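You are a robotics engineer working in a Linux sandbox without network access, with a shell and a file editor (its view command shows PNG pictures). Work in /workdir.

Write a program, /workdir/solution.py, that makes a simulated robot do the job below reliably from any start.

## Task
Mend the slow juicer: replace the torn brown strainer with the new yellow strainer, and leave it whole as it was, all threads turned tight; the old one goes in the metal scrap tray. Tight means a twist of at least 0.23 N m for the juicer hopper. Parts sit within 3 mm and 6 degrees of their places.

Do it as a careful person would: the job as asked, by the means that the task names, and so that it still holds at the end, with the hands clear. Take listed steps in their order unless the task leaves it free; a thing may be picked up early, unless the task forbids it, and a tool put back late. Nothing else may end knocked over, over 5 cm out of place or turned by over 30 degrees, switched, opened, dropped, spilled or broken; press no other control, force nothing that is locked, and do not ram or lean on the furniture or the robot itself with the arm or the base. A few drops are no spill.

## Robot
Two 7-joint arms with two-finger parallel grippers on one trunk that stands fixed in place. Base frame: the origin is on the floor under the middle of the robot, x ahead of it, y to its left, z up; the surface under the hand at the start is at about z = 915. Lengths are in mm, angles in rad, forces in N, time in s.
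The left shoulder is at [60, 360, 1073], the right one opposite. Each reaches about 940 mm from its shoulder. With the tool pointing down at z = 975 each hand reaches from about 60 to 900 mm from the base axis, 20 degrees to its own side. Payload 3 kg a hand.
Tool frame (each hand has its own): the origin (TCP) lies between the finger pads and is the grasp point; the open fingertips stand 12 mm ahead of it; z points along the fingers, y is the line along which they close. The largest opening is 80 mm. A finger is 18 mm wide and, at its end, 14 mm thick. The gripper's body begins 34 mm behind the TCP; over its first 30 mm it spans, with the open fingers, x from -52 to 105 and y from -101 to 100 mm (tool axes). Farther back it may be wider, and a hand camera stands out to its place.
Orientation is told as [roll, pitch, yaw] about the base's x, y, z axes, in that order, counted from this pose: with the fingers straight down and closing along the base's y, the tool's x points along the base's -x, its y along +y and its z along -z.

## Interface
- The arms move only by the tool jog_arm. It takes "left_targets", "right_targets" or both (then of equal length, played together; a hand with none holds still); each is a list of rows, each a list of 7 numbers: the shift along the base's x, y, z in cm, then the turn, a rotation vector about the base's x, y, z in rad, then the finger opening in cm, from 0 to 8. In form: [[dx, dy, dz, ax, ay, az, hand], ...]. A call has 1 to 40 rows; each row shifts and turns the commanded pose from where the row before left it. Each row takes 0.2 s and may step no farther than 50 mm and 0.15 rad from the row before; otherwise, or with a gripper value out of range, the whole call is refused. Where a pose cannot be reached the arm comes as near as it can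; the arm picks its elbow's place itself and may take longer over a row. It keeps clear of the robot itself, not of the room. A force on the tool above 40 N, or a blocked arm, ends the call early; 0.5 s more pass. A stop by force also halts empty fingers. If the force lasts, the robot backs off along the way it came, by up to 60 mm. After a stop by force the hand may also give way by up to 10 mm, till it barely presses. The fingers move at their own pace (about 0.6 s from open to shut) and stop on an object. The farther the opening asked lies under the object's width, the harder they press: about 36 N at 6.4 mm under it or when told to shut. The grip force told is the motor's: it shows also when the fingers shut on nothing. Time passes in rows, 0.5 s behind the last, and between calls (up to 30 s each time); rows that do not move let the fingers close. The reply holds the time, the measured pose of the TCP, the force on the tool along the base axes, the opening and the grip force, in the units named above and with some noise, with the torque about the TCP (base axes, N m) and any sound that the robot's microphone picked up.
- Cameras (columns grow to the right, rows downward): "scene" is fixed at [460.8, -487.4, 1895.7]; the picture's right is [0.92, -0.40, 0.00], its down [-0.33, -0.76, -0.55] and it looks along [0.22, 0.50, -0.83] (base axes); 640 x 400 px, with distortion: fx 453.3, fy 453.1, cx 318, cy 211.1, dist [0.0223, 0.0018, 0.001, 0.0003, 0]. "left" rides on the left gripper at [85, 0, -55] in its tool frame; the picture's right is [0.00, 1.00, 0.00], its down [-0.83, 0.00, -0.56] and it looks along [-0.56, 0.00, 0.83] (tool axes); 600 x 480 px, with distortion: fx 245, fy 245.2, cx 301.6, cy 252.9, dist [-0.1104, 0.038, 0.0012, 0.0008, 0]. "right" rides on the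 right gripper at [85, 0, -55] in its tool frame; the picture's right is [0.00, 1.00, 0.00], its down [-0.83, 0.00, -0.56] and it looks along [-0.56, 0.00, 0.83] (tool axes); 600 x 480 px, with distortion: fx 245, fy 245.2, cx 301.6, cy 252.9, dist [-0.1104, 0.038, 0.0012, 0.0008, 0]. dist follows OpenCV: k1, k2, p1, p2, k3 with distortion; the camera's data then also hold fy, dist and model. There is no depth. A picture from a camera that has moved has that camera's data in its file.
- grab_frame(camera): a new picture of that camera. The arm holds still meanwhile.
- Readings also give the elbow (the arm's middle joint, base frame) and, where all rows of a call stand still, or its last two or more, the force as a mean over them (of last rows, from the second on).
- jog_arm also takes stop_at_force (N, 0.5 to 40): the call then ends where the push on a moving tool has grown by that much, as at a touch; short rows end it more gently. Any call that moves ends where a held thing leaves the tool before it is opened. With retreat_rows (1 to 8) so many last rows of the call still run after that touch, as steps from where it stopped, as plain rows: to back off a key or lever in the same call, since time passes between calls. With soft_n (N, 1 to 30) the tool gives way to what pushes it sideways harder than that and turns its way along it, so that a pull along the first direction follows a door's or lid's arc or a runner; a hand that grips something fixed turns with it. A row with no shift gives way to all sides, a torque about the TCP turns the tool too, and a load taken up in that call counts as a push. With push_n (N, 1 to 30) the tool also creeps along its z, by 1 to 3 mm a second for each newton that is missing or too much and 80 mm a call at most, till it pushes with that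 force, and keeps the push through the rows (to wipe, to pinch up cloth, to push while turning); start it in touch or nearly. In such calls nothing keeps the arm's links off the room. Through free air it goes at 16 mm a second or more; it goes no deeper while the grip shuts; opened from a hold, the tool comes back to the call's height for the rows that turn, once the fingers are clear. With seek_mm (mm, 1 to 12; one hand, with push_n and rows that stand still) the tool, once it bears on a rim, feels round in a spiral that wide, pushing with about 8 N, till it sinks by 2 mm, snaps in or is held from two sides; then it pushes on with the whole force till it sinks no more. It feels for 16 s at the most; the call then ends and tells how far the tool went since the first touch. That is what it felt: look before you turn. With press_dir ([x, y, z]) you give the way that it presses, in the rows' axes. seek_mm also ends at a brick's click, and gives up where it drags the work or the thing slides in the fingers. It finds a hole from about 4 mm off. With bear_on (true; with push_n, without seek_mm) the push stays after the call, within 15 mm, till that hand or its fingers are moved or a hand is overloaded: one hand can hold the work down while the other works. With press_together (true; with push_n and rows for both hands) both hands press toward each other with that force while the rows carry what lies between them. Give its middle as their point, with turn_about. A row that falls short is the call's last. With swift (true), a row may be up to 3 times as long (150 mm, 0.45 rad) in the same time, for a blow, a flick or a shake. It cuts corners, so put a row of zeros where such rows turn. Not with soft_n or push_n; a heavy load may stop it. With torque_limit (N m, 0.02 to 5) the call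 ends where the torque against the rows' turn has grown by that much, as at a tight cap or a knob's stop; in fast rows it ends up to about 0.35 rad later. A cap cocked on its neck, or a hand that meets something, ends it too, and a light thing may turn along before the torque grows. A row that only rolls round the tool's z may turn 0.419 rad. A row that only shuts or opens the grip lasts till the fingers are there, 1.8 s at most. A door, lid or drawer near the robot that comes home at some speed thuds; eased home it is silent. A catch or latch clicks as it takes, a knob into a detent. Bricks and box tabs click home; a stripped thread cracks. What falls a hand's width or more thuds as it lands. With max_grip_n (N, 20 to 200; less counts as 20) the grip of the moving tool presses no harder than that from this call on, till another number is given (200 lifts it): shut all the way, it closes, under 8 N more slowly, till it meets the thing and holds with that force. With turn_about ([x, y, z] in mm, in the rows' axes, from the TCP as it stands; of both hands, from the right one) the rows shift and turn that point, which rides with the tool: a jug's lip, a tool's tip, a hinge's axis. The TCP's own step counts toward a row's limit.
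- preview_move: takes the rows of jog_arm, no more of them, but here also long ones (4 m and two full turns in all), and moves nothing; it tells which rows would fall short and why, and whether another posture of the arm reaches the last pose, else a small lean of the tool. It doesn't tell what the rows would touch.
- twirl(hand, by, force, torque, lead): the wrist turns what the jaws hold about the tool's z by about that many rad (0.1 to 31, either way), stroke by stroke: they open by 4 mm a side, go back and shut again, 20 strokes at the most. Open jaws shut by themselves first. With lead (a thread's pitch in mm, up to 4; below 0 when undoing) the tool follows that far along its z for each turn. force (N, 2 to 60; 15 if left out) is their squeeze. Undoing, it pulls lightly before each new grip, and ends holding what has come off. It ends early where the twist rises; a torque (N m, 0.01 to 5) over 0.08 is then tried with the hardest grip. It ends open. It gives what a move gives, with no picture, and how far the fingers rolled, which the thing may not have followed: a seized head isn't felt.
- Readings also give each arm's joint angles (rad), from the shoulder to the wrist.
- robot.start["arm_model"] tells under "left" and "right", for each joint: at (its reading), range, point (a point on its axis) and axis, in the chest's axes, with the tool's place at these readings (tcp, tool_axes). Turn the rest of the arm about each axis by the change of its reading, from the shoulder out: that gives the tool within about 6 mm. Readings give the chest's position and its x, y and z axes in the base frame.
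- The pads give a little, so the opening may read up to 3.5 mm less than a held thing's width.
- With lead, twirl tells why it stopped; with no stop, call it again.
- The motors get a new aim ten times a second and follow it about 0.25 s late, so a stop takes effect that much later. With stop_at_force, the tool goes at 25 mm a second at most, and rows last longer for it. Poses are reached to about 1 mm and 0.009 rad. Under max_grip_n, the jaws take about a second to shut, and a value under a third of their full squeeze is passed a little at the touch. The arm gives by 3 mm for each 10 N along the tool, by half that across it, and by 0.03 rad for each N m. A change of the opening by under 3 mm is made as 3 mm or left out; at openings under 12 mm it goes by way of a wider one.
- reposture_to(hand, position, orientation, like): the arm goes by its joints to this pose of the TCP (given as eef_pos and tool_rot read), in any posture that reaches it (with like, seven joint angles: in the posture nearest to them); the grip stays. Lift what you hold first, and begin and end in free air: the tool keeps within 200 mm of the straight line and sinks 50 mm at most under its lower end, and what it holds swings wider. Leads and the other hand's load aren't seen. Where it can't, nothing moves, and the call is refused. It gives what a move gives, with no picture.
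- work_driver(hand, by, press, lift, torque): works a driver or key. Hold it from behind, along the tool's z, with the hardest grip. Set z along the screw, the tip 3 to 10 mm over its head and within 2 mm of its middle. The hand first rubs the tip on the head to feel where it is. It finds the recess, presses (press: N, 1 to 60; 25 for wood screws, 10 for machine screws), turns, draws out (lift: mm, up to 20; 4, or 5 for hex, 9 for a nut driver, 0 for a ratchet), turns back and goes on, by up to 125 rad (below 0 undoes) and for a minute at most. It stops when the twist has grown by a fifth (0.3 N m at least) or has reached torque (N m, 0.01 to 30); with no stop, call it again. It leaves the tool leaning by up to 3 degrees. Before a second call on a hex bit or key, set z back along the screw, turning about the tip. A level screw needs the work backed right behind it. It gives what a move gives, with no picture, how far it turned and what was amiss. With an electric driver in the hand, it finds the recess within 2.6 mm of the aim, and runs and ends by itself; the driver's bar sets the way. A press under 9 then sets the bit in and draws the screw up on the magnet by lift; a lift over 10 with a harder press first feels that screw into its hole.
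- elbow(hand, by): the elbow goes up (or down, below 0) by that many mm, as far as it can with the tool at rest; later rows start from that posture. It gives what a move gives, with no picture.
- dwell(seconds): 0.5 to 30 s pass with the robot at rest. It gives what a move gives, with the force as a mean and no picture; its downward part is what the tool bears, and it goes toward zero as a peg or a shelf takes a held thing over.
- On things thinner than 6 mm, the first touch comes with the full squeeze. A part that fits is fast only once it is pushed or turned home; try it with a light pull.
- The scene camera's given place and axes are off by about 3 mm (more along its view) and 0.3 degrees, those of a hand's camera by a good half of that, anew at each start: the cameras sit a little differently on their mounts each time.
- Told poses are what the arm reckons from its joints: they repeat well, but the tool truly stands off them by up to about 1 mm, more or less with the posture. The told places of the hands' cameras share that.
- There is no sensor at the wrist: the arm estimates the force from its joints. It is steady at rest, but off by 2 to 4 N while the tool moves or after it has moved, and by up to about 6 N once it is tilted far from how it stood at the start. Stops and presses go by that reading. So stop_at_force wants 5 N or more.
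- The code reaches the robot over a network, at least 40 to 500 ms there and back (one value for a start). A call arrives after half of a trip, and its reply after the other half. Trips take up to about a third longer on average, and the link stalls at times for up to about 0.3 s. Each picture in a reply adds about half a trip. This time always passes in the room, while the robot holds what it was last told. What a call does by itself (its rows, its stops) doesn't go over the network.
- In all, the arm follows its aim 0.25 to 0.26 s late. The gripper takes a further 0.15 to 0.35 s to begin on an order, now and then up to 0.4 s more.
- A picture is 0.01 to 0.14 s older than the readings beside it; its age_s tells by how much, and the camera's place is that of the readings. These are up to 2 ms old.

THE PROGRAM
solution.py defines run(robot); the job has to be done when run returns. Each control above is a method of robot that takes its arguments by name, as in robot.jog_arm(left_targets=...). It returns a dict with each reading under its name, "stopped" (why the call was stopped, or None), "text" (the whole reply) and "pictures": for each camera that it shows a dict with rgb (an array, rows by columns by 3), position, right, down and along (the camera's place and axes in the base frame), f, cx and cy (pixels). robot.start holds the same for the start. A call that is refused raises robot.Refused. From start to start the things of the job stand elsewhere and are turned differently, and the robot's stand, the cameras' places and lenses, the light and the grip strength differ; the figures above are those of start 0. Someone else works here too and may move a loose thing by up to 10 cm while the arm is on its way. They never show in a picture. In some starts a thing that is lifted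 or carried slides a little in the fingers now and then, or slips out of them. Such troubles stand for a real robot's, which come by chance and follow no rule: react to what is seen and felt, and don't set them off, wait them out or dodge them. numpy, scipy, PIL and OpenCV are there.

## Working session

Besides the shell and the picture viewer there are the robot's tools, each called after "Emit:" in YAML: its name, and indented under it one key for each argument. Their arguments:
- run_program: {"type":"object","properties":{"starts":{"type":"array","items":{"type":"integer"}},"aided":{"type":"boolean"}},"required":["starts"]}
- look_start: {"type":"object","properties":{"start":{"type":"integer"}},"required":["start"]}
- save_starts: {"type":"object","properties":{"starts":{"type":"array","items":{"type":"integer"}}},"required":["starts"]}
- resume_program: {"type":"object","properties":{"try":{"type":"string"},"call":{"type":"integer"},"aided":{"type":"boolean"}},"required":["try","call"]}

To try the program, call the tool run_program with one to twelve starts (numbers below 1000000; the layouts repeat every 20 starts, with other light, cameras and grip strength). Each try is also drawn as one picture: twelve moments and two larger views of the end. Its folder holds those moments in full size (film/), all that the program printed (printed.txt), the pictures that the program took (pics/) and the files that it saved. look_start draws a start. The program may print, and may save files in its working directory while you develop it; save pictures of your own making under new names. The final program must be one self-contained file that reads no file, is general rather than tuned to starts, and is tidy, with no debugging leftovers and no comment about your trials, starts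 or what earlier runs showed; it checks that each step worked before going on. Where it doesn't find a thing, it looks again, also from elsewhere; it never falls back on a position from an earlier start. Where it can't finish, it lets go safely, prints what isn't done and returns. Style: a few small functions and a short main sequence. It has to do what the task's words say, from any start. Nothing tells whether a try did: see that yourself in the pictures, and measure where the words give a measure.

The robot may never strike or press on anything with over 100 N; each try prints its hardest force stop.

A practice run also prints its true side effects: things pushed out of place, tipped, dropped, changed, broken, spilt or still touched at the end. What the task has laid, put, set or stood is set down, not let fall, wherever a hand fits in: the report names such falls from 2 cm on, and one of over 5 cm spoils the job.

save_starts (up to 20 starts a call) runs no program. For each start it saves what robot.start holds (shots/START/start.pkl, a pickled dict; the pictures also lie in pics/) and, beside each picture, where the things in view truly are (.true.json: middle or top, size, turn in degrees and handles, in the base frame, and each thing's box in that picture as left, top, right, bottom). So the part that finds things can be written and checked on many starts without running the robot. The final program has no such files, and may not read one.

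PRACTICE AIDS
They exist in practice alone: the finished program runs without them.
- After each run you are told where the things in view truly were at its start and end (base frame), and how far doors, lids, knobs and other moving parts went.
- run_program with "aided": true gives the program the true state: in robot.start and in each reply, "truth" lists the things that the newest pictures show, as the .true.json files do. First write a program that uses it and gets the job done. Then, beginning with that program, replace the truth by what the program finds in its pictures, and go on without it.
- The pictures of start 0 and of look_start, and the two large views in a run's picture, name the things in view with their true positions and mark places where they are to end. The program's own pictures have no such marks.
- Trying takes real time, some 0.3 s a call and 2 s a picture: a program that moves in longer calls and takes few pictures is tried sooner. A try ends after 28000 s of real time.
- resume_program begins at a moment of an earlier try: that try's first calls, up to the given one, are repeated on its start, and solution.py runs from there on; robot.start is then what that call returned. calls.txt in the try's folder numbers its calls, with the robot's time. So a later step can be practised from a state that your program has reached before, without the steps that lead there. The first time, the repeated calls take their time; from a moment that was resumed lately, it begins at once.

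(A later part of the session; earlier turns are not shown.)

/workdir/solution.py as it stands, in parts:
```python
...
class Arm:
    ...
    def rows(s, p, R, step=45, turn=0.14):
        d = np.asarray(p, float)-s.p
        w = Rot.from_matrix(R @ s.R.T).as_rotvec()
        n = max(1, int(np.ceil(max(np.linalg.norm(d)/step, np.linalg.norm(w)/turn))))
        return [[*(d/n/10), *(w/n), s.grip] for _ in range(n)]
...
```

View /workdir/pics/m.png

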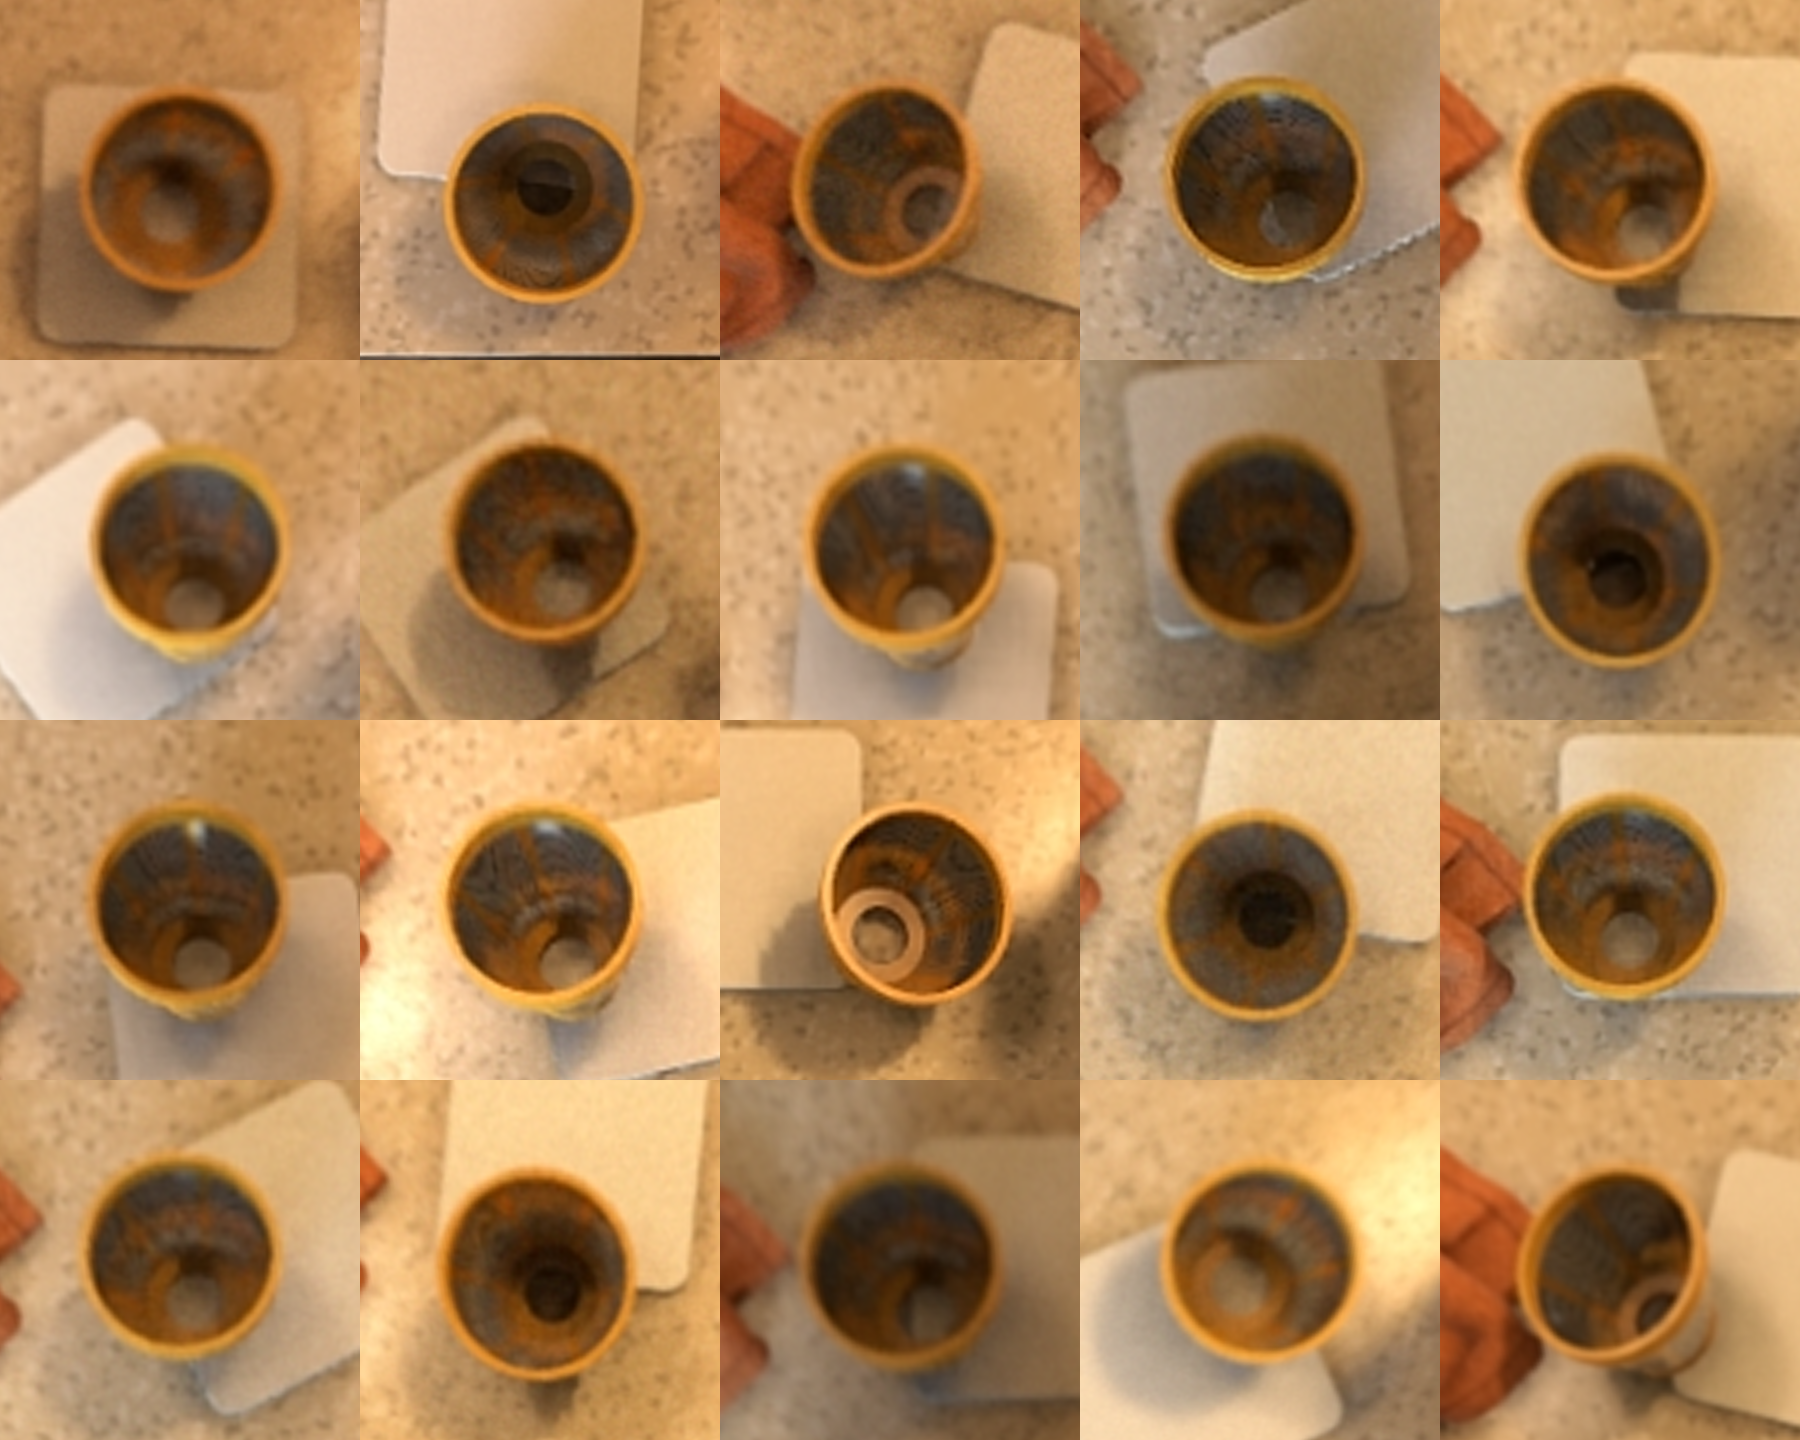

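```bash
cd /workdir; df -h . | tail -1; cat > aided.py <<'E'
import numpy as np, cv2, pickle
from scipy.spatial.transform import Rotation as Rot
R0 = np.diag([-1.0, 1.0, -1.0])
UP=np.array([0,0,1.])
def rot_of(rpy): return Rot.from_euler('xyz', rpy).as_matrix() @ R0
def tool(yaw=0,lean=0): return Rot.from_euler('yz',[-lean,yaw]).as_matrix()@R0
LOG=[]; TR={}
SH={'left':np.array([60,360.]),'right':np.array([60,-360.])}
class Arm:
    def __init__(s, robot, side):
        s.r, s.side = robot, side
        s.last = robot.start
        s.sync(); s.grip = 8.0; s.held=None
    def jog(s, rows, **kw):
        for i in range(0, len(rows), 40):
            s.last = s.r.jog_arm(**{s.side+'_targets': [[float(v) for v in r] for r in rows[i:i+40]]}, **kw)
            if s.last['stopped']: break
        s.sync(); print(s.brief())
        extra=[l for l in s.last['text'].split('\n') if not l.startswith(('time','left','right','chest','stopped','stops so'))]
        if extra: print('   >>',extra)
        return s.last
    def go(s, p=None, R=None, grip=None, step=35, turn=0.14, still=0, **kw):
        p = s.p if p is None else np.asarray(p, float)
        R = s.R if R is None else R
        if grip is not None: s.grip = grip
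        d = p-s.p; w = Rot.from_matrix(R @ s.R.T).as_rotvec()
        n = max(1, int(np.ceil(max(np.linalg.norm(d)/step, np.linalg.norm(w)/turn))))
        r=s.jog([[*(d/n/10), *(w/n), s.grip]]*n + [[0,0,0,0,0,0,s.grip]]*still, **kw)
        if not r['stopped'] and np.linalg.norm(p-s.p)>4: print('SHORT',p,s.p)
        return r
    def fine(s,p,R,**kw):
        s.go(p,R,**kw)
        for i in range(2):
            if np.linalg.norm(s.p-p)<0.5: break
            s.go(p,R)
    def by(s, d, **kw): return s.go(s.p+np.array(d,float), **kw)
    def hand(s, w, **kw):
        s.grip=w
        return s.jog([[0,0,0,0,0,0,w]]*2, **kw)
    def sync(s):
        s.p = np.array(s.last[s.side+'_eef_pos'], float); s.R = rot_of(s.last[s.side+'_tool_rot'])
    def brief(s):
        L=s.last; a=s.side
        return f"{a[0]} t={L['time']} p={L[a+'_eef_pos']} r={L[a+'_tool_rot']} F={L[a+'_wrist_force']} Tz={L[a+'_ft_torque'][2]} w={L[a+'_width']} g={L[a+'_grasp_force']} stop={L['stopped'] and L['stopped'][:110]}"
    def look(s, name, cam=None):
        cam=cam or s.side
        r = s.r.grab_frame(camera=cam)
        pic = dict(r['pictures'][cam]); pic['png']=cv2.imencode('.png',pic.pop('rgb'))[1]
        LOG.append(dict(name=name,pic=pic,truth=r['truth'],p=np.array(r[s.side+'_eef_pos']),R=rot_of(r[s.side+'_tool_rot']),time=r['time'],width=r[s.side+'_width']))
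        for t in r['truth']:
            n=t['name']; 
            if 'centre' not in t: continue
            c=np.array(t['centre'])
            if n==s.held: print('   HELD',name,n,np.round(s.R.T@(c-s.p),1),t['tilt'],t['yaw'])
            elif n in TR and np.linalg.norm(c-TR[n]['centre'])>2.5: print('   MOVED',name,n,TR[n]['centre'],'->',c,t.get('tilt'))
            TR[n]=t
    def bearing(s,p):
        d=np.array(p[:2])-SH[s.side]; return np.arctan2(d[1],d[0])
    def gate(s,c,z):
        d=np.array(c[:2])-SH[s.side]; r=np.linalg.norm(d); a=s.bearing(c)+(190/r if s.side=='left' else -190/r)
        r=min(r,680)
        return np.array([*(SH[s.side]+r*np.array([np.cos(a),np.sin(a)])),z])
def C(n): return np.array(TR[n]['centre'])
class Fail(Exception): pass
def check(A,w):
    if abs(A.last[A.side+'_width']-w)>3.5:
        A.look('lost'); A.r.dwell(seconds=2); A.look('lost'); A.look('lost','scene'); raise Fail('LOST '+A.held)
SPEC={'juicer pusher':(1213,1280,0,5,24.5,0.2),'juicer hopper':(1178,1212,0,8,54,0),'juicer auger':(1118,1195,0,4.5,17.3,0),
      'torn brown strainer':(1119,1203,7,4.5,63.5,0.1),'new yellow strainer':(1119,1203,7,4.5,63.5,0)}
MID={'juicer pusher':1180,'juicer hopper':1152.5,'juicer auger':1092,'torn brown strainer':1082,'new yellow strainer':1082}
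FOOT={'juicer pusher':1140,'juicer hopper':1110,'juicer auger':1056,'torn brown strainer':1046,'new yellow strainer':1046}
def remove(A,n,spot,zt=915):
    zg,zc,shut,opn,w,lean=SPEC[n]; k=n.split()[1]
    c=C('juicer hopper')[:2] if k in('pusher','hopper') else AX[0]
    R=tool(A.bearing(c),lean)
    A.go(A.gate(c,zc),R,grip=opn)
    A.go([*c,zc-20 if k!='hopper' else 1230],R,still=1); A.look('above_'+k)
    if k=='hopper': R=tool(A.bearing(c)-1.3); A.go(R=R)
    A.fine([*c,zg+26+(k=='hopper')*10],R)
    A.by([0,0,zg-A.p[2]],step=5,stop_at_force=10)
    A.hand(shut,max_grip_n=200); A.held=n; A.look('grasp_'+k)
    if k=='hopper':
        A.go(A.p+[0,0,2.6],Rot.from_rotvec([0,0,1.8]).as_matrix()@A.R,turn=0.1)
    A.by([0,0,12],step=4,stop_at_force=15); A.look('lift1_'+k); check(A,w)
    A.go([*c,zc],step=20); A.look('lift2_'+k); check(A,w)
    A.go(A.gate(c,zc),tool(A.bearing(spot),lean)); A.look('gate_'+k); check(A,w)
    z=zg-FOOT[n]+zt
    if k=='brown': spot=C('metal scrap tray')[:2] if 'metal scrap tray' in TR else spot
    A.go([*spot,z+110]); A.look('over_'+k); check(A,w)
    if k=='brown' and 'metal scrap tray' in TR: spot=C('metal scrap tray')[:2]
    A.go([*spot,z+15]); A.look('low_'+k); check(A,w)
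    A.by([0,0,-25],step=3,stop_at_force=7); A.look('down_'+k)
    A.hand(opn); A.by([0,0,70],still=1); A.look('parked_'+k); A.held=None
    A.by([0,0,50])
def install(A,n):
    zg,zc,shut,opn,w,lean=SPEC[n]; k=n.split()[1]
    s=C(n); R=tool(A.bearing(s),lean); dz=zg-MID[n]
    back=-40*np.array([np.cos(A.bearing(s)),np.sin(A.bearing(s)),0])
    A.go(s+back+[0,0,170],R,grip=opn,still=1); A.look('find_'+k); s=C(n)
    if k=='yellow':
        A.go(s+[0,0,110],tool(A.bearing(s)-0.9),still=1); A.look('find2_'+k); s=C(n)
        A.go(s+[0,0,110],tool(A.bearing(s)+0.9),still=1); A.look('find3_'+k); s=C(n)
    A.go(s+[0,0,dz+50],R,still=1); A.look('near_'+k); s=C(n)
    A.fine(s+[0,0,dz+26],R); A.look('near2_'+k)
    if np.linalg.norm(C(n)-s)>3: s=C(n); A.by([0,0,30]); A.fine(s+[0,0,dz+26],R)
    A.by([0,0,-26],step=5,stop_at_force=10)
    A.hand(shut,max_grip_n=200); A.held=n; A.look('regrasp_'+k)
    A.by([0,0,20],step=10); A.look('up1_'+k); check(A,w)
    A.by([0,0,90]); A.look('up2_'+k); check(A,w)
    c=AX[0]
    R=tool(A.bearing(c)+(0.8 if k=='hopper' else 0),lean)
    A.go(A.gate(c,zc),R); A.look('ingate_'+k); check(A,w)
    A.fine([*c,zc],R); A.look('inover_'+k); check(A,w)
    off=A.p-C(n); c=C('slow juicer')[:2]+AX[1]
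    if np.linalg.norm(off[:2])>1.5: c=c+off[:2]
    if k in('auger','yellow'): A.fine([*c,zg+32],R); A.look('inlow_'+k)
    A.by([0,0,zg-6-A.p[2]],step=3,stop_at_force=7); A.look('seat_'+k)
    if k=='hopper':
        A.go(A.p-[0,0,2.2],Rot.from_rotvec([0,0,-1.3]).as_matrix()@A.R,turn=0.1,still=3)
        for i in range(5):
            A.go(A.p,Rot.from_rotvec([0,0,-0.08]).as_matrix()@A.R,still=3); A.look('tight'); print('   base yaw',TR['slow juicer']['yaw'])
    A.hand(opn); A.go([*c,zc-20 if k!='hopper' else 1230],still=1); A.look('done_'+k); A.held=None
    A.go(A.gate(c,zc),tool(A.bearing(c),lean))
AX=[0,0]
def run(robot):
    try: main(robot)
    except Fail as e: print(e)
    finally: pickle.dump(LOG,open('log.pkl','wb'))
    print('END')
def main(robot):
    L, Rr = Arm(robot,'left'), Arm(robot,'right')
    for t in robot.start['truth']: TR[t['name']]=t
    Rr.go([520,-330,1280],tool(0),still=1); Rr.look('survey_r')
    L.go([640,380,1270],tool(0,-0.0),still=1); L.look('survey_l')
    c=C('juicer hopper')[:2]; b=L.bearing(c); q=c-25*np.array([np.cos(b),np.sin(b)])
    for i,a in enumerate((1.4,0,-1.4)):
        L.go([*q,1255],tool(b+a),still=1); L.look('cal%d'%i)
    AX[0]=C('juicer hopper')[:2]; AX[1]=AX[0]-C('slow juicer')[:2]
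    remove(L,'juicer pusher',np.array([775,520.]))
    remove(L,'juicer hopper',np.array([795,385.]))
    remove(L,'juicer auger',np.array([790,250.]))
    L.go([560,400,1200],tool(0))
    remove(Rr,'torn brown strainer',np.array(TR['scrap tray']['top'][:2]),919)
    Rr.go([520,-330,1280],tool(0))
    c=AX[0]; L.go(L.gate(c,1200),tool(b)); L.go([*c,1170],still=1); L.look('empty'); L.go(L.gate(c,1200))
    if TR['new yellow strainer']['tilt']>3:
        s=C('new yellow strainer'); A=L; k='yellow'; back=-40*np.array([np.cos(A.bearing(s)),np.sin(A.bearing(s)),0])
        A.go(s+back+[0,0,170],tool(A.bearing(s)),still=1); A.look('find_'+k); s=C('new yellow strainer')
        A.go(s+[0,0,110],tool(A.bearing(s)-0.9),still=1); A.look('find2_'+k)
        A.go(s+[0,0,110],tool(A.bearing(s)+0.9),still=1); A.look('find3_'+k)
        A.go(s+[0,0,200],tool(0))
    else: install(L,'new yellow strainer')
    install(L,'juicer auger'); install(L,'juicer hopper'); install(L,'juicer pusher')
E
cp aided.py solution.py
```

```text
/dev/vda        252G  1.6G   80G   2% /
```

Emit:
run_program:
  starts: [3,4,5,7]
  aided: true

```text
start 3: the program crashed; ended at 3 s after 2 calls; force stops 0; side effects: none; picture: runs/009_start3/film.png
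truly, at the start (base frame, mm): slow juicer middle [549.0, 123.0, 1017.0], turned -111.0 degrees; new yellow strainer middle [491.0, 418.0, 960.0], turned -142.0 degrees; juicer pusher middle [550.0, 124.0, 1180.0], turned -111.0 degrees; juicer hopper middle [550.0, 124.0, 1152.0], turned -111.0 degrees; torn brown strainer middle [550.0, 124.0, 1082.0], turned -111.0 degrees; scrap tray top [528.0, -194.0, 919.0], turned -122.0 degrees
truly, at the end (base frame, mm): slow juicer middle [549.0, 123.0, 1017.0], turned -111.0 degrees; new yellow strainer middle [491.0, 418.0, 960.0], turned -142.0 degrees; juicer pusher middle [550.0, 124.0, 1180.0], turned -111.0 degrees; juicer hopper middle [550.0, 124.0, 1152.0], turned -111.0 degrees; torn brown strainer middle [550.0, 124.0, 1082.0], turned -111.0 degrees; scrap tray top [528.0, -194.0, 919.0], turned -122.0 degrees; metal scrap tray middle [528.0, -194.0, 929.0], turned -122.0 degrees
r t=2.6 p=[520.5, -330.2, 1279.7] r=[0.0, -0.002, 0.002] F=[-1.1, -2.1, 0.8] Tz=0.0 w=79.9 g=0.0 stop=None
Traceback (most recent call last):
  File "solution.py", line 126, in run
    try: main(robot)
         ~~~~^^^^^^^
  File "solution.py", line 133, in main
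    Rr.go([520,-330,1280],tool(0),still=1); Rr.look('survey_r')
                                            ~~~~~~~^^^^^^^^^^^^
  File "solution.py", line 49, in look
    LOG.append(dict(name=name,pic=pic,truth=r['truth'],p=np.array(r[s.side+'_eef_pos']),R=rot_of(r[s.side+'_tool_rot']),time=r['time'],width=r[s.side+'_width']))
                                                                  ~^^^^^^^^^^^^^^^^^^^
KeyError: 'right_eef_pos'

start 4: the program crashed; ended at 4 s after 2 calls; force stops 0; side effects: none; picture: runs/009_start4/film.png
truly, at the start (base frame, mm): slow juicer middle [514.0, 123.0, 1017.0], turned -70.0 degrees; new yellow strainer middle [514.0, 419.0, 960.0], turned 93.0 degrees; juicer pusher middle [514.0, 124.0, 1180.0], turned -70.0 degrees; juicer hopper middle [514.0, 124.0, 1152.0], turned -70.0 degrees; torn brown strainer middle [514.0, 124.0, 1082.0], turned -70.0 degrees; scrap tray top [513.0, -166.0, 919.0], turned -100.0 degrees
truly, at the end (base frame, mm): slow juicer middle [514.0, 123.0, 1017.0], turned -70.0 degrees; new yellow strainer middle [514.0, 419.0, 960.0], turned 93.0 degrees; juicer pusher middle [514.0, 124.0, 1180.0], turned -70.0 degrees; juicer hopper middle [514.0, 124.0, 1152.0], turned -70.0 degrees; scrap tray top [513.0, -166.0, 919.0], turned -100.0 degrees; metal scrap tray middle [513.0, -166.0, 929.0], turned -100.0 degrees
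r t=3.1 p=[519.6, -329.5, 1279.9] r=[0.002, 0.002, 0.0] F=[1.3, -0.1, 0.7] Tz=-0.17 w=80.2 g=0.0 stop=None
Traceback (most recent call last):
  File "solution.py", line 126, in run
    try: main(robot)
         ~~~~^^^^^^^
  File "solution.py", line 133, in main
    Rr.go([520,-330,1280],tool(0),still=1); Rr.look('survey_r')
                                            ~~~~~~~^^^^^^^^^^^^
  File "solution.py", line 49, in look
    LOG.append(dict(name=name,pic=pic,truth=r['truth'],p=np.array(r[s.side+'_eef_pos']),R=rot_of(r[s.side+'_tool_rot']),time=r['time'],width=r[s.side+'_width']))
                                                                  ~^^^^^^^^^^^^^^^^^^^
KeyError: 'right_eef_pos'

start 5: the program crashed; ended at 3 s after 2 calls; force stops 0; side effects: none; picture: runs/009_start5/film.png
truly, at the start (base frame, mm): slow juicer middle [585.0, 153.0, 1017.0], turned -83.0 degrees; new yellow strainer middle [576.0, 370.0, 960.0], turned 167.0 degrees; juicer pusher middle [584.0, 154.0, 1180.0], turned -83.0 degrees; juicer hopper middle [584.0, 154.0, 1152.0], turned -83.0 degrees; torn brown strainer middle [584.0, 154.0, 1082.0], turned -83.0 degrees; scrap tray top [553.0, -108.0, 919.0], turned -72.0 degrees
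truly, at the end (base frame, mm): slow juicer middle [585.0, 153.0, 1017.0], turned -83.0 degrees; new yellow strainer middle [576.0, 370.0, 960.0], turned 167.0 degrees; juicer pusher middle [584.0, 154.0, 1180.0], turned -83.0 degrees; juicer hopper middle [584.0, 154.0, 1152.0], turned -83.0 degrees; torn brown strainer middle [584.0, 154.0, 1082.0], turned -83.0 degrees; scrap tray top [553.0, -108.0, 919.0], turned -72.0 degrees; metal scrap tray middle [553.0, -108.0, 929.0], turned -72.0 degrees
r t=3.0 p=[519.3, -329.5, 1279.6] r=[0.002, 0.002, -0.002] F=[-1.2, -2.0, -1.9] Tz=-0.02 w=80.0 g=0.2 stop=None
Traceback (most recent call last):
  File "solution.py", line 126, in run
    try: main(robot)
         ~~~~^^^^^^^
  File "solution.py", line 133, in main
    Rr.go([520,-330,1280],tool(0),still=1); Rr.look('survey_r')
                                            ~~~~~~~^^^^^^^^^^^^
  File "solution.py", line 49, in look
    LOG.append(dict(name=name,pic=pic,truth=r['truth'],p=np.array(r[s.side+'_eef_pos']),R=rot_of(r[s.side+'_tool_rot']),time=r['time'],width=r[s.side+'_width']))
                                                                  ~^^^^^^^^^^^^^^^^^^^
KeyError: 'right_eef_pos'

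start 7: the program crashed; ended at 3 s after 2 calls; force stops 0; side effects: none; picture: runs/009_start7/film.png
truly, at the start (base frame, mm): slow juicer middle [656.0, 33.0, 1017.0], turned -157.0 degrees; new yellow strainer middle [658.0, 331.0, 960.0], turned 12.0 degrees; juicer pusher middle [657.0, 34.0, 1180.0], turned -157.0 degrees; juicer hopper middle [657.0, 34.0, 1152.0], turned -157.0 degrees; torn brown strainer middle [657.0, 34.0, 1082.0], turned -157.0 degrees; scrap tray top [568.0, -210.0, 919.0], turned -65.0 degrees
truly, at the end (base frame, mm): slow juicer middle [656.0, 33.0, 1017.0], turned -157.0 degrees; new yellow strainer middle [658.0, 331.0, 960.0], turned 12.0 degrees; juicer pusher middle [657.0, 34.0, 1180.0], turned -157.0 degrees; juicer hopper middle [657.0, 34.0, 1152.0], turned -157.0 degrees; torn brown strainer middle [657.0, 34.0, 1082.0], turned -157.0 degrees; scrap tray top [568.0, -210.0, 919.0], turned -65.0 degrees; metal scrap tray middle [568.0, -210.0, 929.0], turned -65.0 degrees
r t=2.6 p=[520.0, -329.9, 1279.6] r=[0.0, 0.0, 0.0] F=[-2.0, 0.4, 0.5] Tz=-0.04 w=80.0 g=0.0 stop=None
Traceback (most recent call last):
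  File "solution.py", line 126, in run
    try: main(robot)
         ~~~~^^^^^^^
  File "solution.py", line 133, in main
    Rr.go([520,-330,1280],tool(0),still=1); Rr.look('survey_r')
                                            ~~~~~~~^^^^^^^^^^^^
  File "solution.py", line 49, in look
    LOG.append(dict(name=name,pic=pic,truth=r['truth'],p=np.array(r[s.side+'_eef_pos']),R=rot_of(r[s.side+'_tool_rot']),time=r['time'],width=r[s.side+'_width']))
                                                                  ~^^^^^^^^^^^^^^^^^^^
KeyError: 'right_eef_pos'
```

```bash
cd /workdir; for d in runs/009* runs/01[0-2]*; do echo == $d; grep -E "MOVED|LOST|SHORT|>>|END|Error" $d/printed.txt | cut -c1-200; done
```

```text
== runs/009_start3
KeyError: 'right_eef_pos'
== runs/009_start4
KeyError: 'right_eef_pos'
== runs/009_start5
KeyError: 'right_eef_pos'
== runs/009_start7
KeyError: 'right_eef_pos'
== runs/01[0-2]*grep: runs/01[0-2]*/printed.txt: No such file or directory
```

```bash
cd /workdir; sed -i "s/p=np.array(r\[s.side+'_eef_pos'\]),R=rot_of(r\[s.side+'_tool_rot'\]),time=r\['time'\],width=r\[s.side+'_width'\]/p=s.p,R=s.R,time=s.last['time'],width=s.last[s.side+'_width']/" aided.py; cp aided.py solution.py
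```

```text
(no output)
```

Emit:
run_program:
  starts: [3,7]
  aided: true

```text
start 3: the program ran to its end; ended at 281 s after 241 calls; force stops 0; side effects: none; picture: runs/010_start3/film.png
truly, at the start (base frame, mm): slow juicer middle [549.0, 123.0, 1017.0], turned -111.0 degrees; new yellow strainer middle [491.0, 418.0, 960.0], turned -142.0 degrees; juicer pusher middle [550.0, 124.0, 1180.0], turned -111.0 degrees; juicer hopper middle [550.0, 124.0, 1152.0], turned -111.0 degrees; torn brown strainer middle [550.0, 124.0, 1082.0], turned -111.0 degrees; scrap tray top [528.0, -194.0, 919.0], turned -122.0 degrees
truly, at the end (base frame, mm): slow juicer middle [549.0, 123.0, 1017.0], turned -116.0 degrees; new yellow strainer middle [550.0, 123.0, 1082.0], turned 179.0 degrees; juicer pusher middle [550.0, 125.0, 1180.0], turned -112.0 degrees; juicer hopper middle [550.0, 124.0, 1152.0], turned -85.0 degrees; torn brown strainer middle [529.0, -196.0, 955.0], turned -151.0 degrees; scrap tray top [528.0, -194.0, 919.0], turned -122.0 degrees; small white board middle [555.0, 373.0, 919.0], turned -64.0 degrees; metal scrap tray middle [528.0, -194.0, 929.0], turned -122.0 degrees
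truly, parts that move: salad spinner lid turns from 0 (shut) to 100 (open) degrees: -0 at the start, -0 to -0 on the way, -0 at the end; hand coffee mill crank turns from 0 (shut) to 360 (open) degrees: 0 at the start, 0 to 0 on the way, 0 at the end; salad spinner basket turns from 0 (shut) to 90 (open) degrees: 0 at the start, 0 to 0 on the way, 0 at the end; hand coffee mill grounds drawer slides from 0 (shut) to 75 (open) mm: 0 at the start, 0 to 0 on the way, 0 at the end; salad spinner crank turns from 0 (shut) to 360 (open) degrees: -0 at the start, -0 to -0 on the way, -0 at the end
 juicer hopper [ 2.1  0.5 78.5] 0 -85.0
l t=251.6 p=[601.9, 304.9, 1211.6] r=[0.003, -0.002, -0.454] F=[0.1, -0.4, -0.5] Tz=0.08 w=79.9 g=0.1 stop=None
l t=254.1 p=[736.6, 511.8, 1125.8] r=[-0.001, -0.195, 0.218] F=[-0.4, -1.7, 1.1] Tz=-0.05 w=50.0 g=0.1 stop=None
   MOVED find_pusher lid [715.0, 710.0, 971.0] -> [ 730.  860. 1034.] 0
l t=255.8 p=[776.1, 519.7, 1038.0] r=[0.0, -0.201, 0.218] F=[-1.4, -1.8, -0.3] Tz=0.1 w=50.0 g=0.0 stop=None
   MOVED near_pusher lid [730.0, 860.0, 1034.0] -> [715. 710. 971.] 0
l t=257.0 p=[776.2, 520.0, 1014.1] r=[0.0, -0.201, 0.227] F=[-1.1, -2.7, 0.5] Tz=0.02 w=50.0 g=0.0 stop=None
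l t=259.1 p=[776.3, 520.2, 988.5] r=[0.0, -0.201, 0.227] F=[-0.7, -2.2, 1.8] Tz=0.21 w=50.0 g=0.1 stop=None
l t=260.5 p=[776.0, 520.3, 989.3] r=[-0.002, -0.201, 0.227] F=[-1.3, -1.8, 2.6] Tz=0.09 w=24.1 g=42.7 stop=None
   HELD regrasp_pusher juicer pusher [ 6.7  0.7 33.6] 0 -73.0
l t=261.8 p=[776.0, 520.1, 1008.8] r=[0.0, -0.201, 0.227] F=[-0.3, -1.6, 0.0] Tz=-0.16 w=24.1 g=43.2 stop=None
   HELD up1_pusher juicer pusher [ 6.7  0.9 34.1] 0 -73.0
l t=263.2 p=[775.6, 520.0, 1097.7] r=[0.0, -0.199, 0.227] F=[0.7, -1.4, -1.1] Tz=0.08 w=24.1 g=42.8 stop=None
   HELD up2_pusher juicer pusher [ 6.5 -0.1 34.1] 0 -73.0
l t=266.1 p=[601.9, 306.6, 1280.3] r=[0.003, -0.204, -0.452] F=[-0.7, -0.5, -0.6] Tz=0.0 w=24.1 g=42.7 stop=None
   HELD ingate_pusher juicer pusher [ 6.8 -0.6 34.6] 1 -111.0
l t=268.1 p=[550.5, 123.5, 1280.2] r=[0.002, -0.197, -0.447] F=[-0.8, -0.5, -0.2] Tz=0.1 w=24.1 g=43.0 stop=None
l t=268.9 p=[550.1, 123.7, 1280.4] r=[0.0, -0.197, -0.447] F=[0.0, 0.1, 0.9] Tz=0.01 w=24.1 g=42.9 stop=None
l t=269.7 p=[549.6, 124.3, 1279.4] r=[-0.007, -0.204, -0.455] F=[-0.3, -0.6, 0.6] Tz=0.06 w=24.1 g=42.9 stop=None
   HELD inover_pusher juicer pusher [ 6.9  1.  33.7] 0 -112.0
l t=275.7 p=[550.0, 124.6, 1214.4] r=[-0.007, -0.204, -0.455] F=[-0.5, -1.2, 1.5] Tz=0.21 w=24.1 g=42.9 stop=stopped in row 25 (left hand): the force on the tool changed by as much as was asked; the commanded pose now l
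   HELD seat_pusher juicer pusher [ 7.1  0.6 33.6] 0 -112.0
l t=277.3 p=[550.0, 124.6, 1214.3] r=[-0.007, -0.202, -0.455] F=[-0.4, -0.4, 0.5] Tz=0.22 w=50.0 g=0.0 stop=None
l t=278.6 p=[549.8, 124.2, 1259.6] r=[-0.007, -0.202, -0.455] F=[-0.5, -1.3, 0.2] Tz=0.03 w=50.0 g=0.1 stop=None
   HELD done_pusher juicer pusher [16.1  1.4 77.9] 0 -112.0
l t=280.6 p=[601.3, 305.6, 1281.0] r=[0.004, -0.204, -0.445] F=[-0.2, -0.9, 0.6] Tz=-0.05 w=50.0 g=0.0 stop=None
END

start 7: the program ran to its end; ended at 210 s after 171 calls; force stops 0; side effects: none; picture: runs/010_start7/film.png
truly, at the start (base frame, mm): slow juicer middle [656.0, 33.0, 1017.0], turned -157.0 degrees; new yellow strainer middle [658.0, 331.0, 960.0], turned 12.0 degrees; juicer pusher middle [657.0, 34.0, 1180.0], turned -157.0 degrees; juicer hopper middle [657.0, 34.0, 1152.0], turned -157.0 degrees; torn brown strainer middle [657.0, 34.0, 1082.0], turned -157.0 degrees; scrap tray top [568.0, -210.0, 919.0], turned -65.0 degrees
truly, at the end (base frame, mm): slow juicer middle [656.0, 33.0, 1017.0], turned -157.0 degrees; new yellow strainer middle [657.0, 33.0, 1082.0], turned -14.0 degrees; juicer auger middle [858.0, 180.0, 951.0], turned -135.0 degrees; juicer pusher middle [774.0, 522.0, 955.0], turned -116.0 degrees; juicer hopper middle [795.0, 386.0, 957.0], turned -53.0 degrees; torn brown strainer middle [567.0, -209.0, 955.0], turned -171.0 degrees; scrap tray top [568.0, -210.0, 919.0], turned -65.0 degrees; salad spinner crank middle [1080.0, 275.0, 983.0], turned to -0.0 degrees (shut 0.0, open 360.0); small white board middle [621.0, 333.0, 919.0], turned -94.0 degrees; leaflet middle [1038.0, 5.0, 1048.0], turned -90.0 degrees; salad spinner middle [1080.0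, 422.0, 985.0], turned -90.0 degrees; salad spinner basket middle [1080.0, 430.0, 978.0], turned to 0.0 degrees (shut 0.0, open 90.0); salad spinner lid middle [1078.0, 430.0, 1063.0], turned to -0.0 degrees (shut 0.0, open 100.0); metal scrap tray middle [568.0, -210.0, 929.0], turned -65.0 degrees
truly, parts that move: hand coffee mill crank turns from 0 (shut) to 360 (open) degrees: 0 at the start, 0 to 0 on the way, 0 at the end; salad spinner lid turns from 0 (shut) to 100 (open) degrees: -0 at the start, -0 to -0 on the way, -0 at the end; hand coffee mill grounds drawer slides from 0 (shut) to 75 (open) mm: 0 at the start, 0 to 0 on the way, 0 at the end; salad spinner basket turns from 0 (shut) to 90 (open) degrees: 0 at the start, 0 to 0 on the way, 0 at the end; salad spinner crank turns from 0 (shut) to 360 (open) degrees: -0 at the start, -0 to -0 on the way, -0 at the end
, -0.506] F=[-1.2, -0.4, 0.9] Tz=0.08 w=44.7 g=0.1 stop=None
l t=188.7 p=[657.1, 34.2, 1183.0] r=[0.0, -0.003, -0.508] F=[-1.2, 0.9, 1.7] Tz=0.04 w=44.7 g=0.1 stop=None
   HELD done_yellow new yellow strainer [ -0.2  -1.1 101. ] 0 -14.0
l t=190.8 p=[723.2, 211.0, 1203.3] r=[-0.005, 0.004, -0.496] F=[-1.3, -2.1, -1.4] Tz=-0.09 w=44.7 g=0.2 stop=None
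l t=192.3 p=[750.8, 256.2, 1120.1] r=[0.007, 0.002, -0.143] F=[0.0, 1.3, -1.4] Tz=-0.03 w=44.7 g=0.0 stop=None
l t=194.0 p=[790.2, 250.1, 1027.3] r=[-0.002, 0.0, -0.154] F=[-2.2, 0.9, 0.3] Tz=-0.1 w=44.7 g=0.1 stop=None
   MOVED near_auger juicer auger [790.0, 250.0, 951.0] -> [849. 189. 951.] 0
l t=195.9 p=[837.1, 199.3, 1007.2] r=[-0.002, -0.002, -0.154] F=[0.9, 0.3, 1.5] Tz=-0.02 w=44.7 g=0.0 stop=None
SHORT [ 849.  189. 1003.] [ 837.1  199.3 1007.2]
l t=196.8 p=[837.5, 199.1, 1006.7] r=[-0.002, -0.002, -0.154] F=[0.1, -1.1, -0.1] Tz=-0.02 w=44.7 g=0.2 stop=None
SHORT [ 849.  189. 1003.] [ 837.5  199.1 1006.7]
l t=197.7 p=[837.6, 199.3, 1007.0] r=[-0.002, -0.003, -0.154] F=[0.4, -0.6, -0.2] Tz=0.01 w=44.7 g=0.1 stop=None
SHORT [ 849.  189. 1003.] [ 837.6  199.3 1007. ]
   MOVED near2_auger juicer auger [849.0, 189.0, 951.0] -> [858. 180. 951.] 0
l t=198.8 p=[835.5, 199.6, 1015.9] r=[-0.002, -0.002, -0.154] F=[-0.6, 2.4, 0.7] Tz=-0.08 w=44.7 g=0.0 stop=None
SHORT [ 837.6  199.3 1037. ] [ 835.5  199.6 1015.9]
l t=199.7 p=[835.8, 198.0, 1015.5] r=[-0.002, -0.003, -0.154] F=[0.1, 1.8, 0.4] Tz=-0.2 w=44.7 g=0.1 stop=None
SHORT [ 858.  180. 1003.] [ 835.8  198.  1015.5]
l t=200.5 p=[835.8, 198.1, 1015.5] r=[-0.002, -0.003, -0.154] F=[0.0, 1.8, 0.3] Tz=-0.19 w=44.7 g=0.0 stop=None
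SHORT [ 858.  180. 1003.] [ 835.8  198.1 1015.5]
l t=201.4 p=[835.2, 197.3, 1014.2] r=[-0.002, -0.002, -0.154] F=[-0.3, 0.9, -0.2] Tz=-0.18 w=44.7 g=0.0 stop=None
SHORT [ 858.  180. 1003.] [ 835.2  197.3 1014.2]
l t=203.2 p=[835.6, 197.6, 988.4] r=[-0.002, 0.0, -0.154] F=[-0.7, 1.1, 0.9] Tz=-0.07 w=44.7 g=0.0 stop=None
l t=204.9 p=[835.7, 197.6, 988.2] r=[-0.002, 0.0, -0.154] F=[-0.7, 1.2, 0.8] Tz=-0.07 w=0.0 g=33.0 stop=None
   HELD regrasp_auger juicer auger [-24.7 -13.9  37.2] 0 -135.0
l t=206.4 p=[835.4, 197.7, 1008.3] r=[-0.002, 0.0, -0.154] F=[0.9, 0.4, -0.9] Tz=-0.17 w=0.0 g=33.5 stop=None
   HELD up1_auger juicer auger [-25.  -13.9  57.3] 0 -135.0
   HELD lost juicer auger [-25.  -13.9  57.3] 0 -135.0
   HELD lost juicer auger [-25.  -13.9  57.3] 0 -135.0
   HELD lost juicer auger [-25.  -13.9  57.3] 0 -135.0
LOST juicer auger
END
```

```bash
cd /workdir; for d in runs/010*; do echo == $d; grep -E "MOVED|LOST|SHORT|>>|END|Error" $d/printed.txt | cut -c1-200; done
```

```text
== runs/010_start3
   MOVED over_auger walnut [1136.0, 237.0, 929.0] -> [1145.  159.  929.] 18
   MOVED near2_hopper walnut [1145.0, 159.0, 929.0] -> [1136.  237.  929.] 18
   MOVED find_pusher lid [715.0, 710.0, 971.0] -> [ 730.  860. 1034.] 0
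   MOVED near_pusher lid [730.0, 860.0, 1034.0] -> [715. 710. 971.] 0
END
== runs/010_start7
   MOVED over_pusher lid [765.0, 660.0, 971.0] -> [ 780.  810. 1034.] 0
   MOVED low_pusher lid [780.0, 810.0, 1034.0] -> [765. 660. 971.] 0
   MOVED low_pusher lid [765.0, 660.0, 971.0] -> [ 780.  810. 1034.] 0
   MOVED down_pusher lid [780.0, 810.0, 1034.0] -> [765. 660. 971.] 0
   MOVED down_pusher lid [765.0, 660.0, 971.0] -> [ 780.  810. 1034.] 0
   MOVED parked_pusher lid [780.0, 810.0, 1034.0] -> [765. 660. 971.] 0
   MOVED parked_pusher lid [765.0, 660.0, 971.0] -> [ 780.  810. 1034.] 0
   MOVED over_hopper lid [780.0, 810.0, 1034.0] -> [765. 660. 971.] 0
   MOVED near_auger juicer auger [790.0, 250.0, 951.0] -> [849. 189. 951.] 0
SHORT [ 849.  189. 1003.] [ 837.1  199.3 1007.2]
SHORT [ 849.  189. 1003.] [ 837.5  199.1 1006.7]
SHORT [ 849.  189. 1003.] [ 837.6  199.3 1007. ]
   MOVED near2_auger juicer auger [849.0, 189.0, 951.0] -> [858. 180. 951.] 0
SHORT [ 837.6  199.3 1037. ] [ 835.5  199.6 1015.9]
SHORT [ 858.  180. 1003.] [ 835.8  198.  1015.5]
SHORT [ 858.  180. 1003.] [ 835.8  198.1 1015.5]
SHORT [ 858.  180. 1003.] [ 835.2  197.3 1014.2]
LOST juicer auger
END
```

```bash
cd /workdir; python3 - <<'E'
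s=open('aided.py').read()
s=s.replace("""    A.go(s+[0,0,dz+50],R,still=1); A.look('near_'+k); s=C(n)
    A.fine(s+[0,0,dz+26],R); A.look('near2_'+k)
    if np.linalg.norm(C(n)-s)>3: s=C(n); A.by([0,0,30]); A.fine(s+[0,0,dz+26],R)
""","""    for i in range(4):
        while lean<0.5 and np.hypot(np.linalg.norm(s[:2]-SH[A.side])-207*np.sin(lean)-88*np.cos(lean), s[2]+dz+110+207*np.cos(lean)-88*np.sin(lean)-1073)>708: lean+=0.05
        R=tool(A.bearing(s),lean)
        A.go(s+[0,0,dz+50],R,still=1); A.look('near_'+k)
        moved=np.linalg.norm(C(n)-s)>2; s=C(n)
        if not moved: break
    A.fine(s+[0,0,dz+26],R)
""")
s=s.replace("n=t['name']; \n","n=t['name']\n            if not any(w in n for w in ('juicer','strainer','tray','board')): continue\n")
s=s.replace("A.look('down_'+k)","pass").replace("A.look('low_'+k); ","").replace("A.look('up2_'+k); ","").replace("A.look('tight'); print('   base yaw',TR['slow juicer']['yaw'])","print('   base yaw',[t['yaw'] for t in A.last['truth'] if t['name']=='slow juicer'])")
s=s.replace("""        if extra: print('   >>',extra)
""","""        if extra: print('   >>',extra)
        for t in s.last['truth']:
            if t['name']==s.held: print('      h',np.round(s.R.T@(np.array(t['centre'])-s.p),1),t['tilt'],t['yaw'])
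""")
open('aided.py','w').write(s)
E
cp aided.py solution.py
```

```text
(no output)
```

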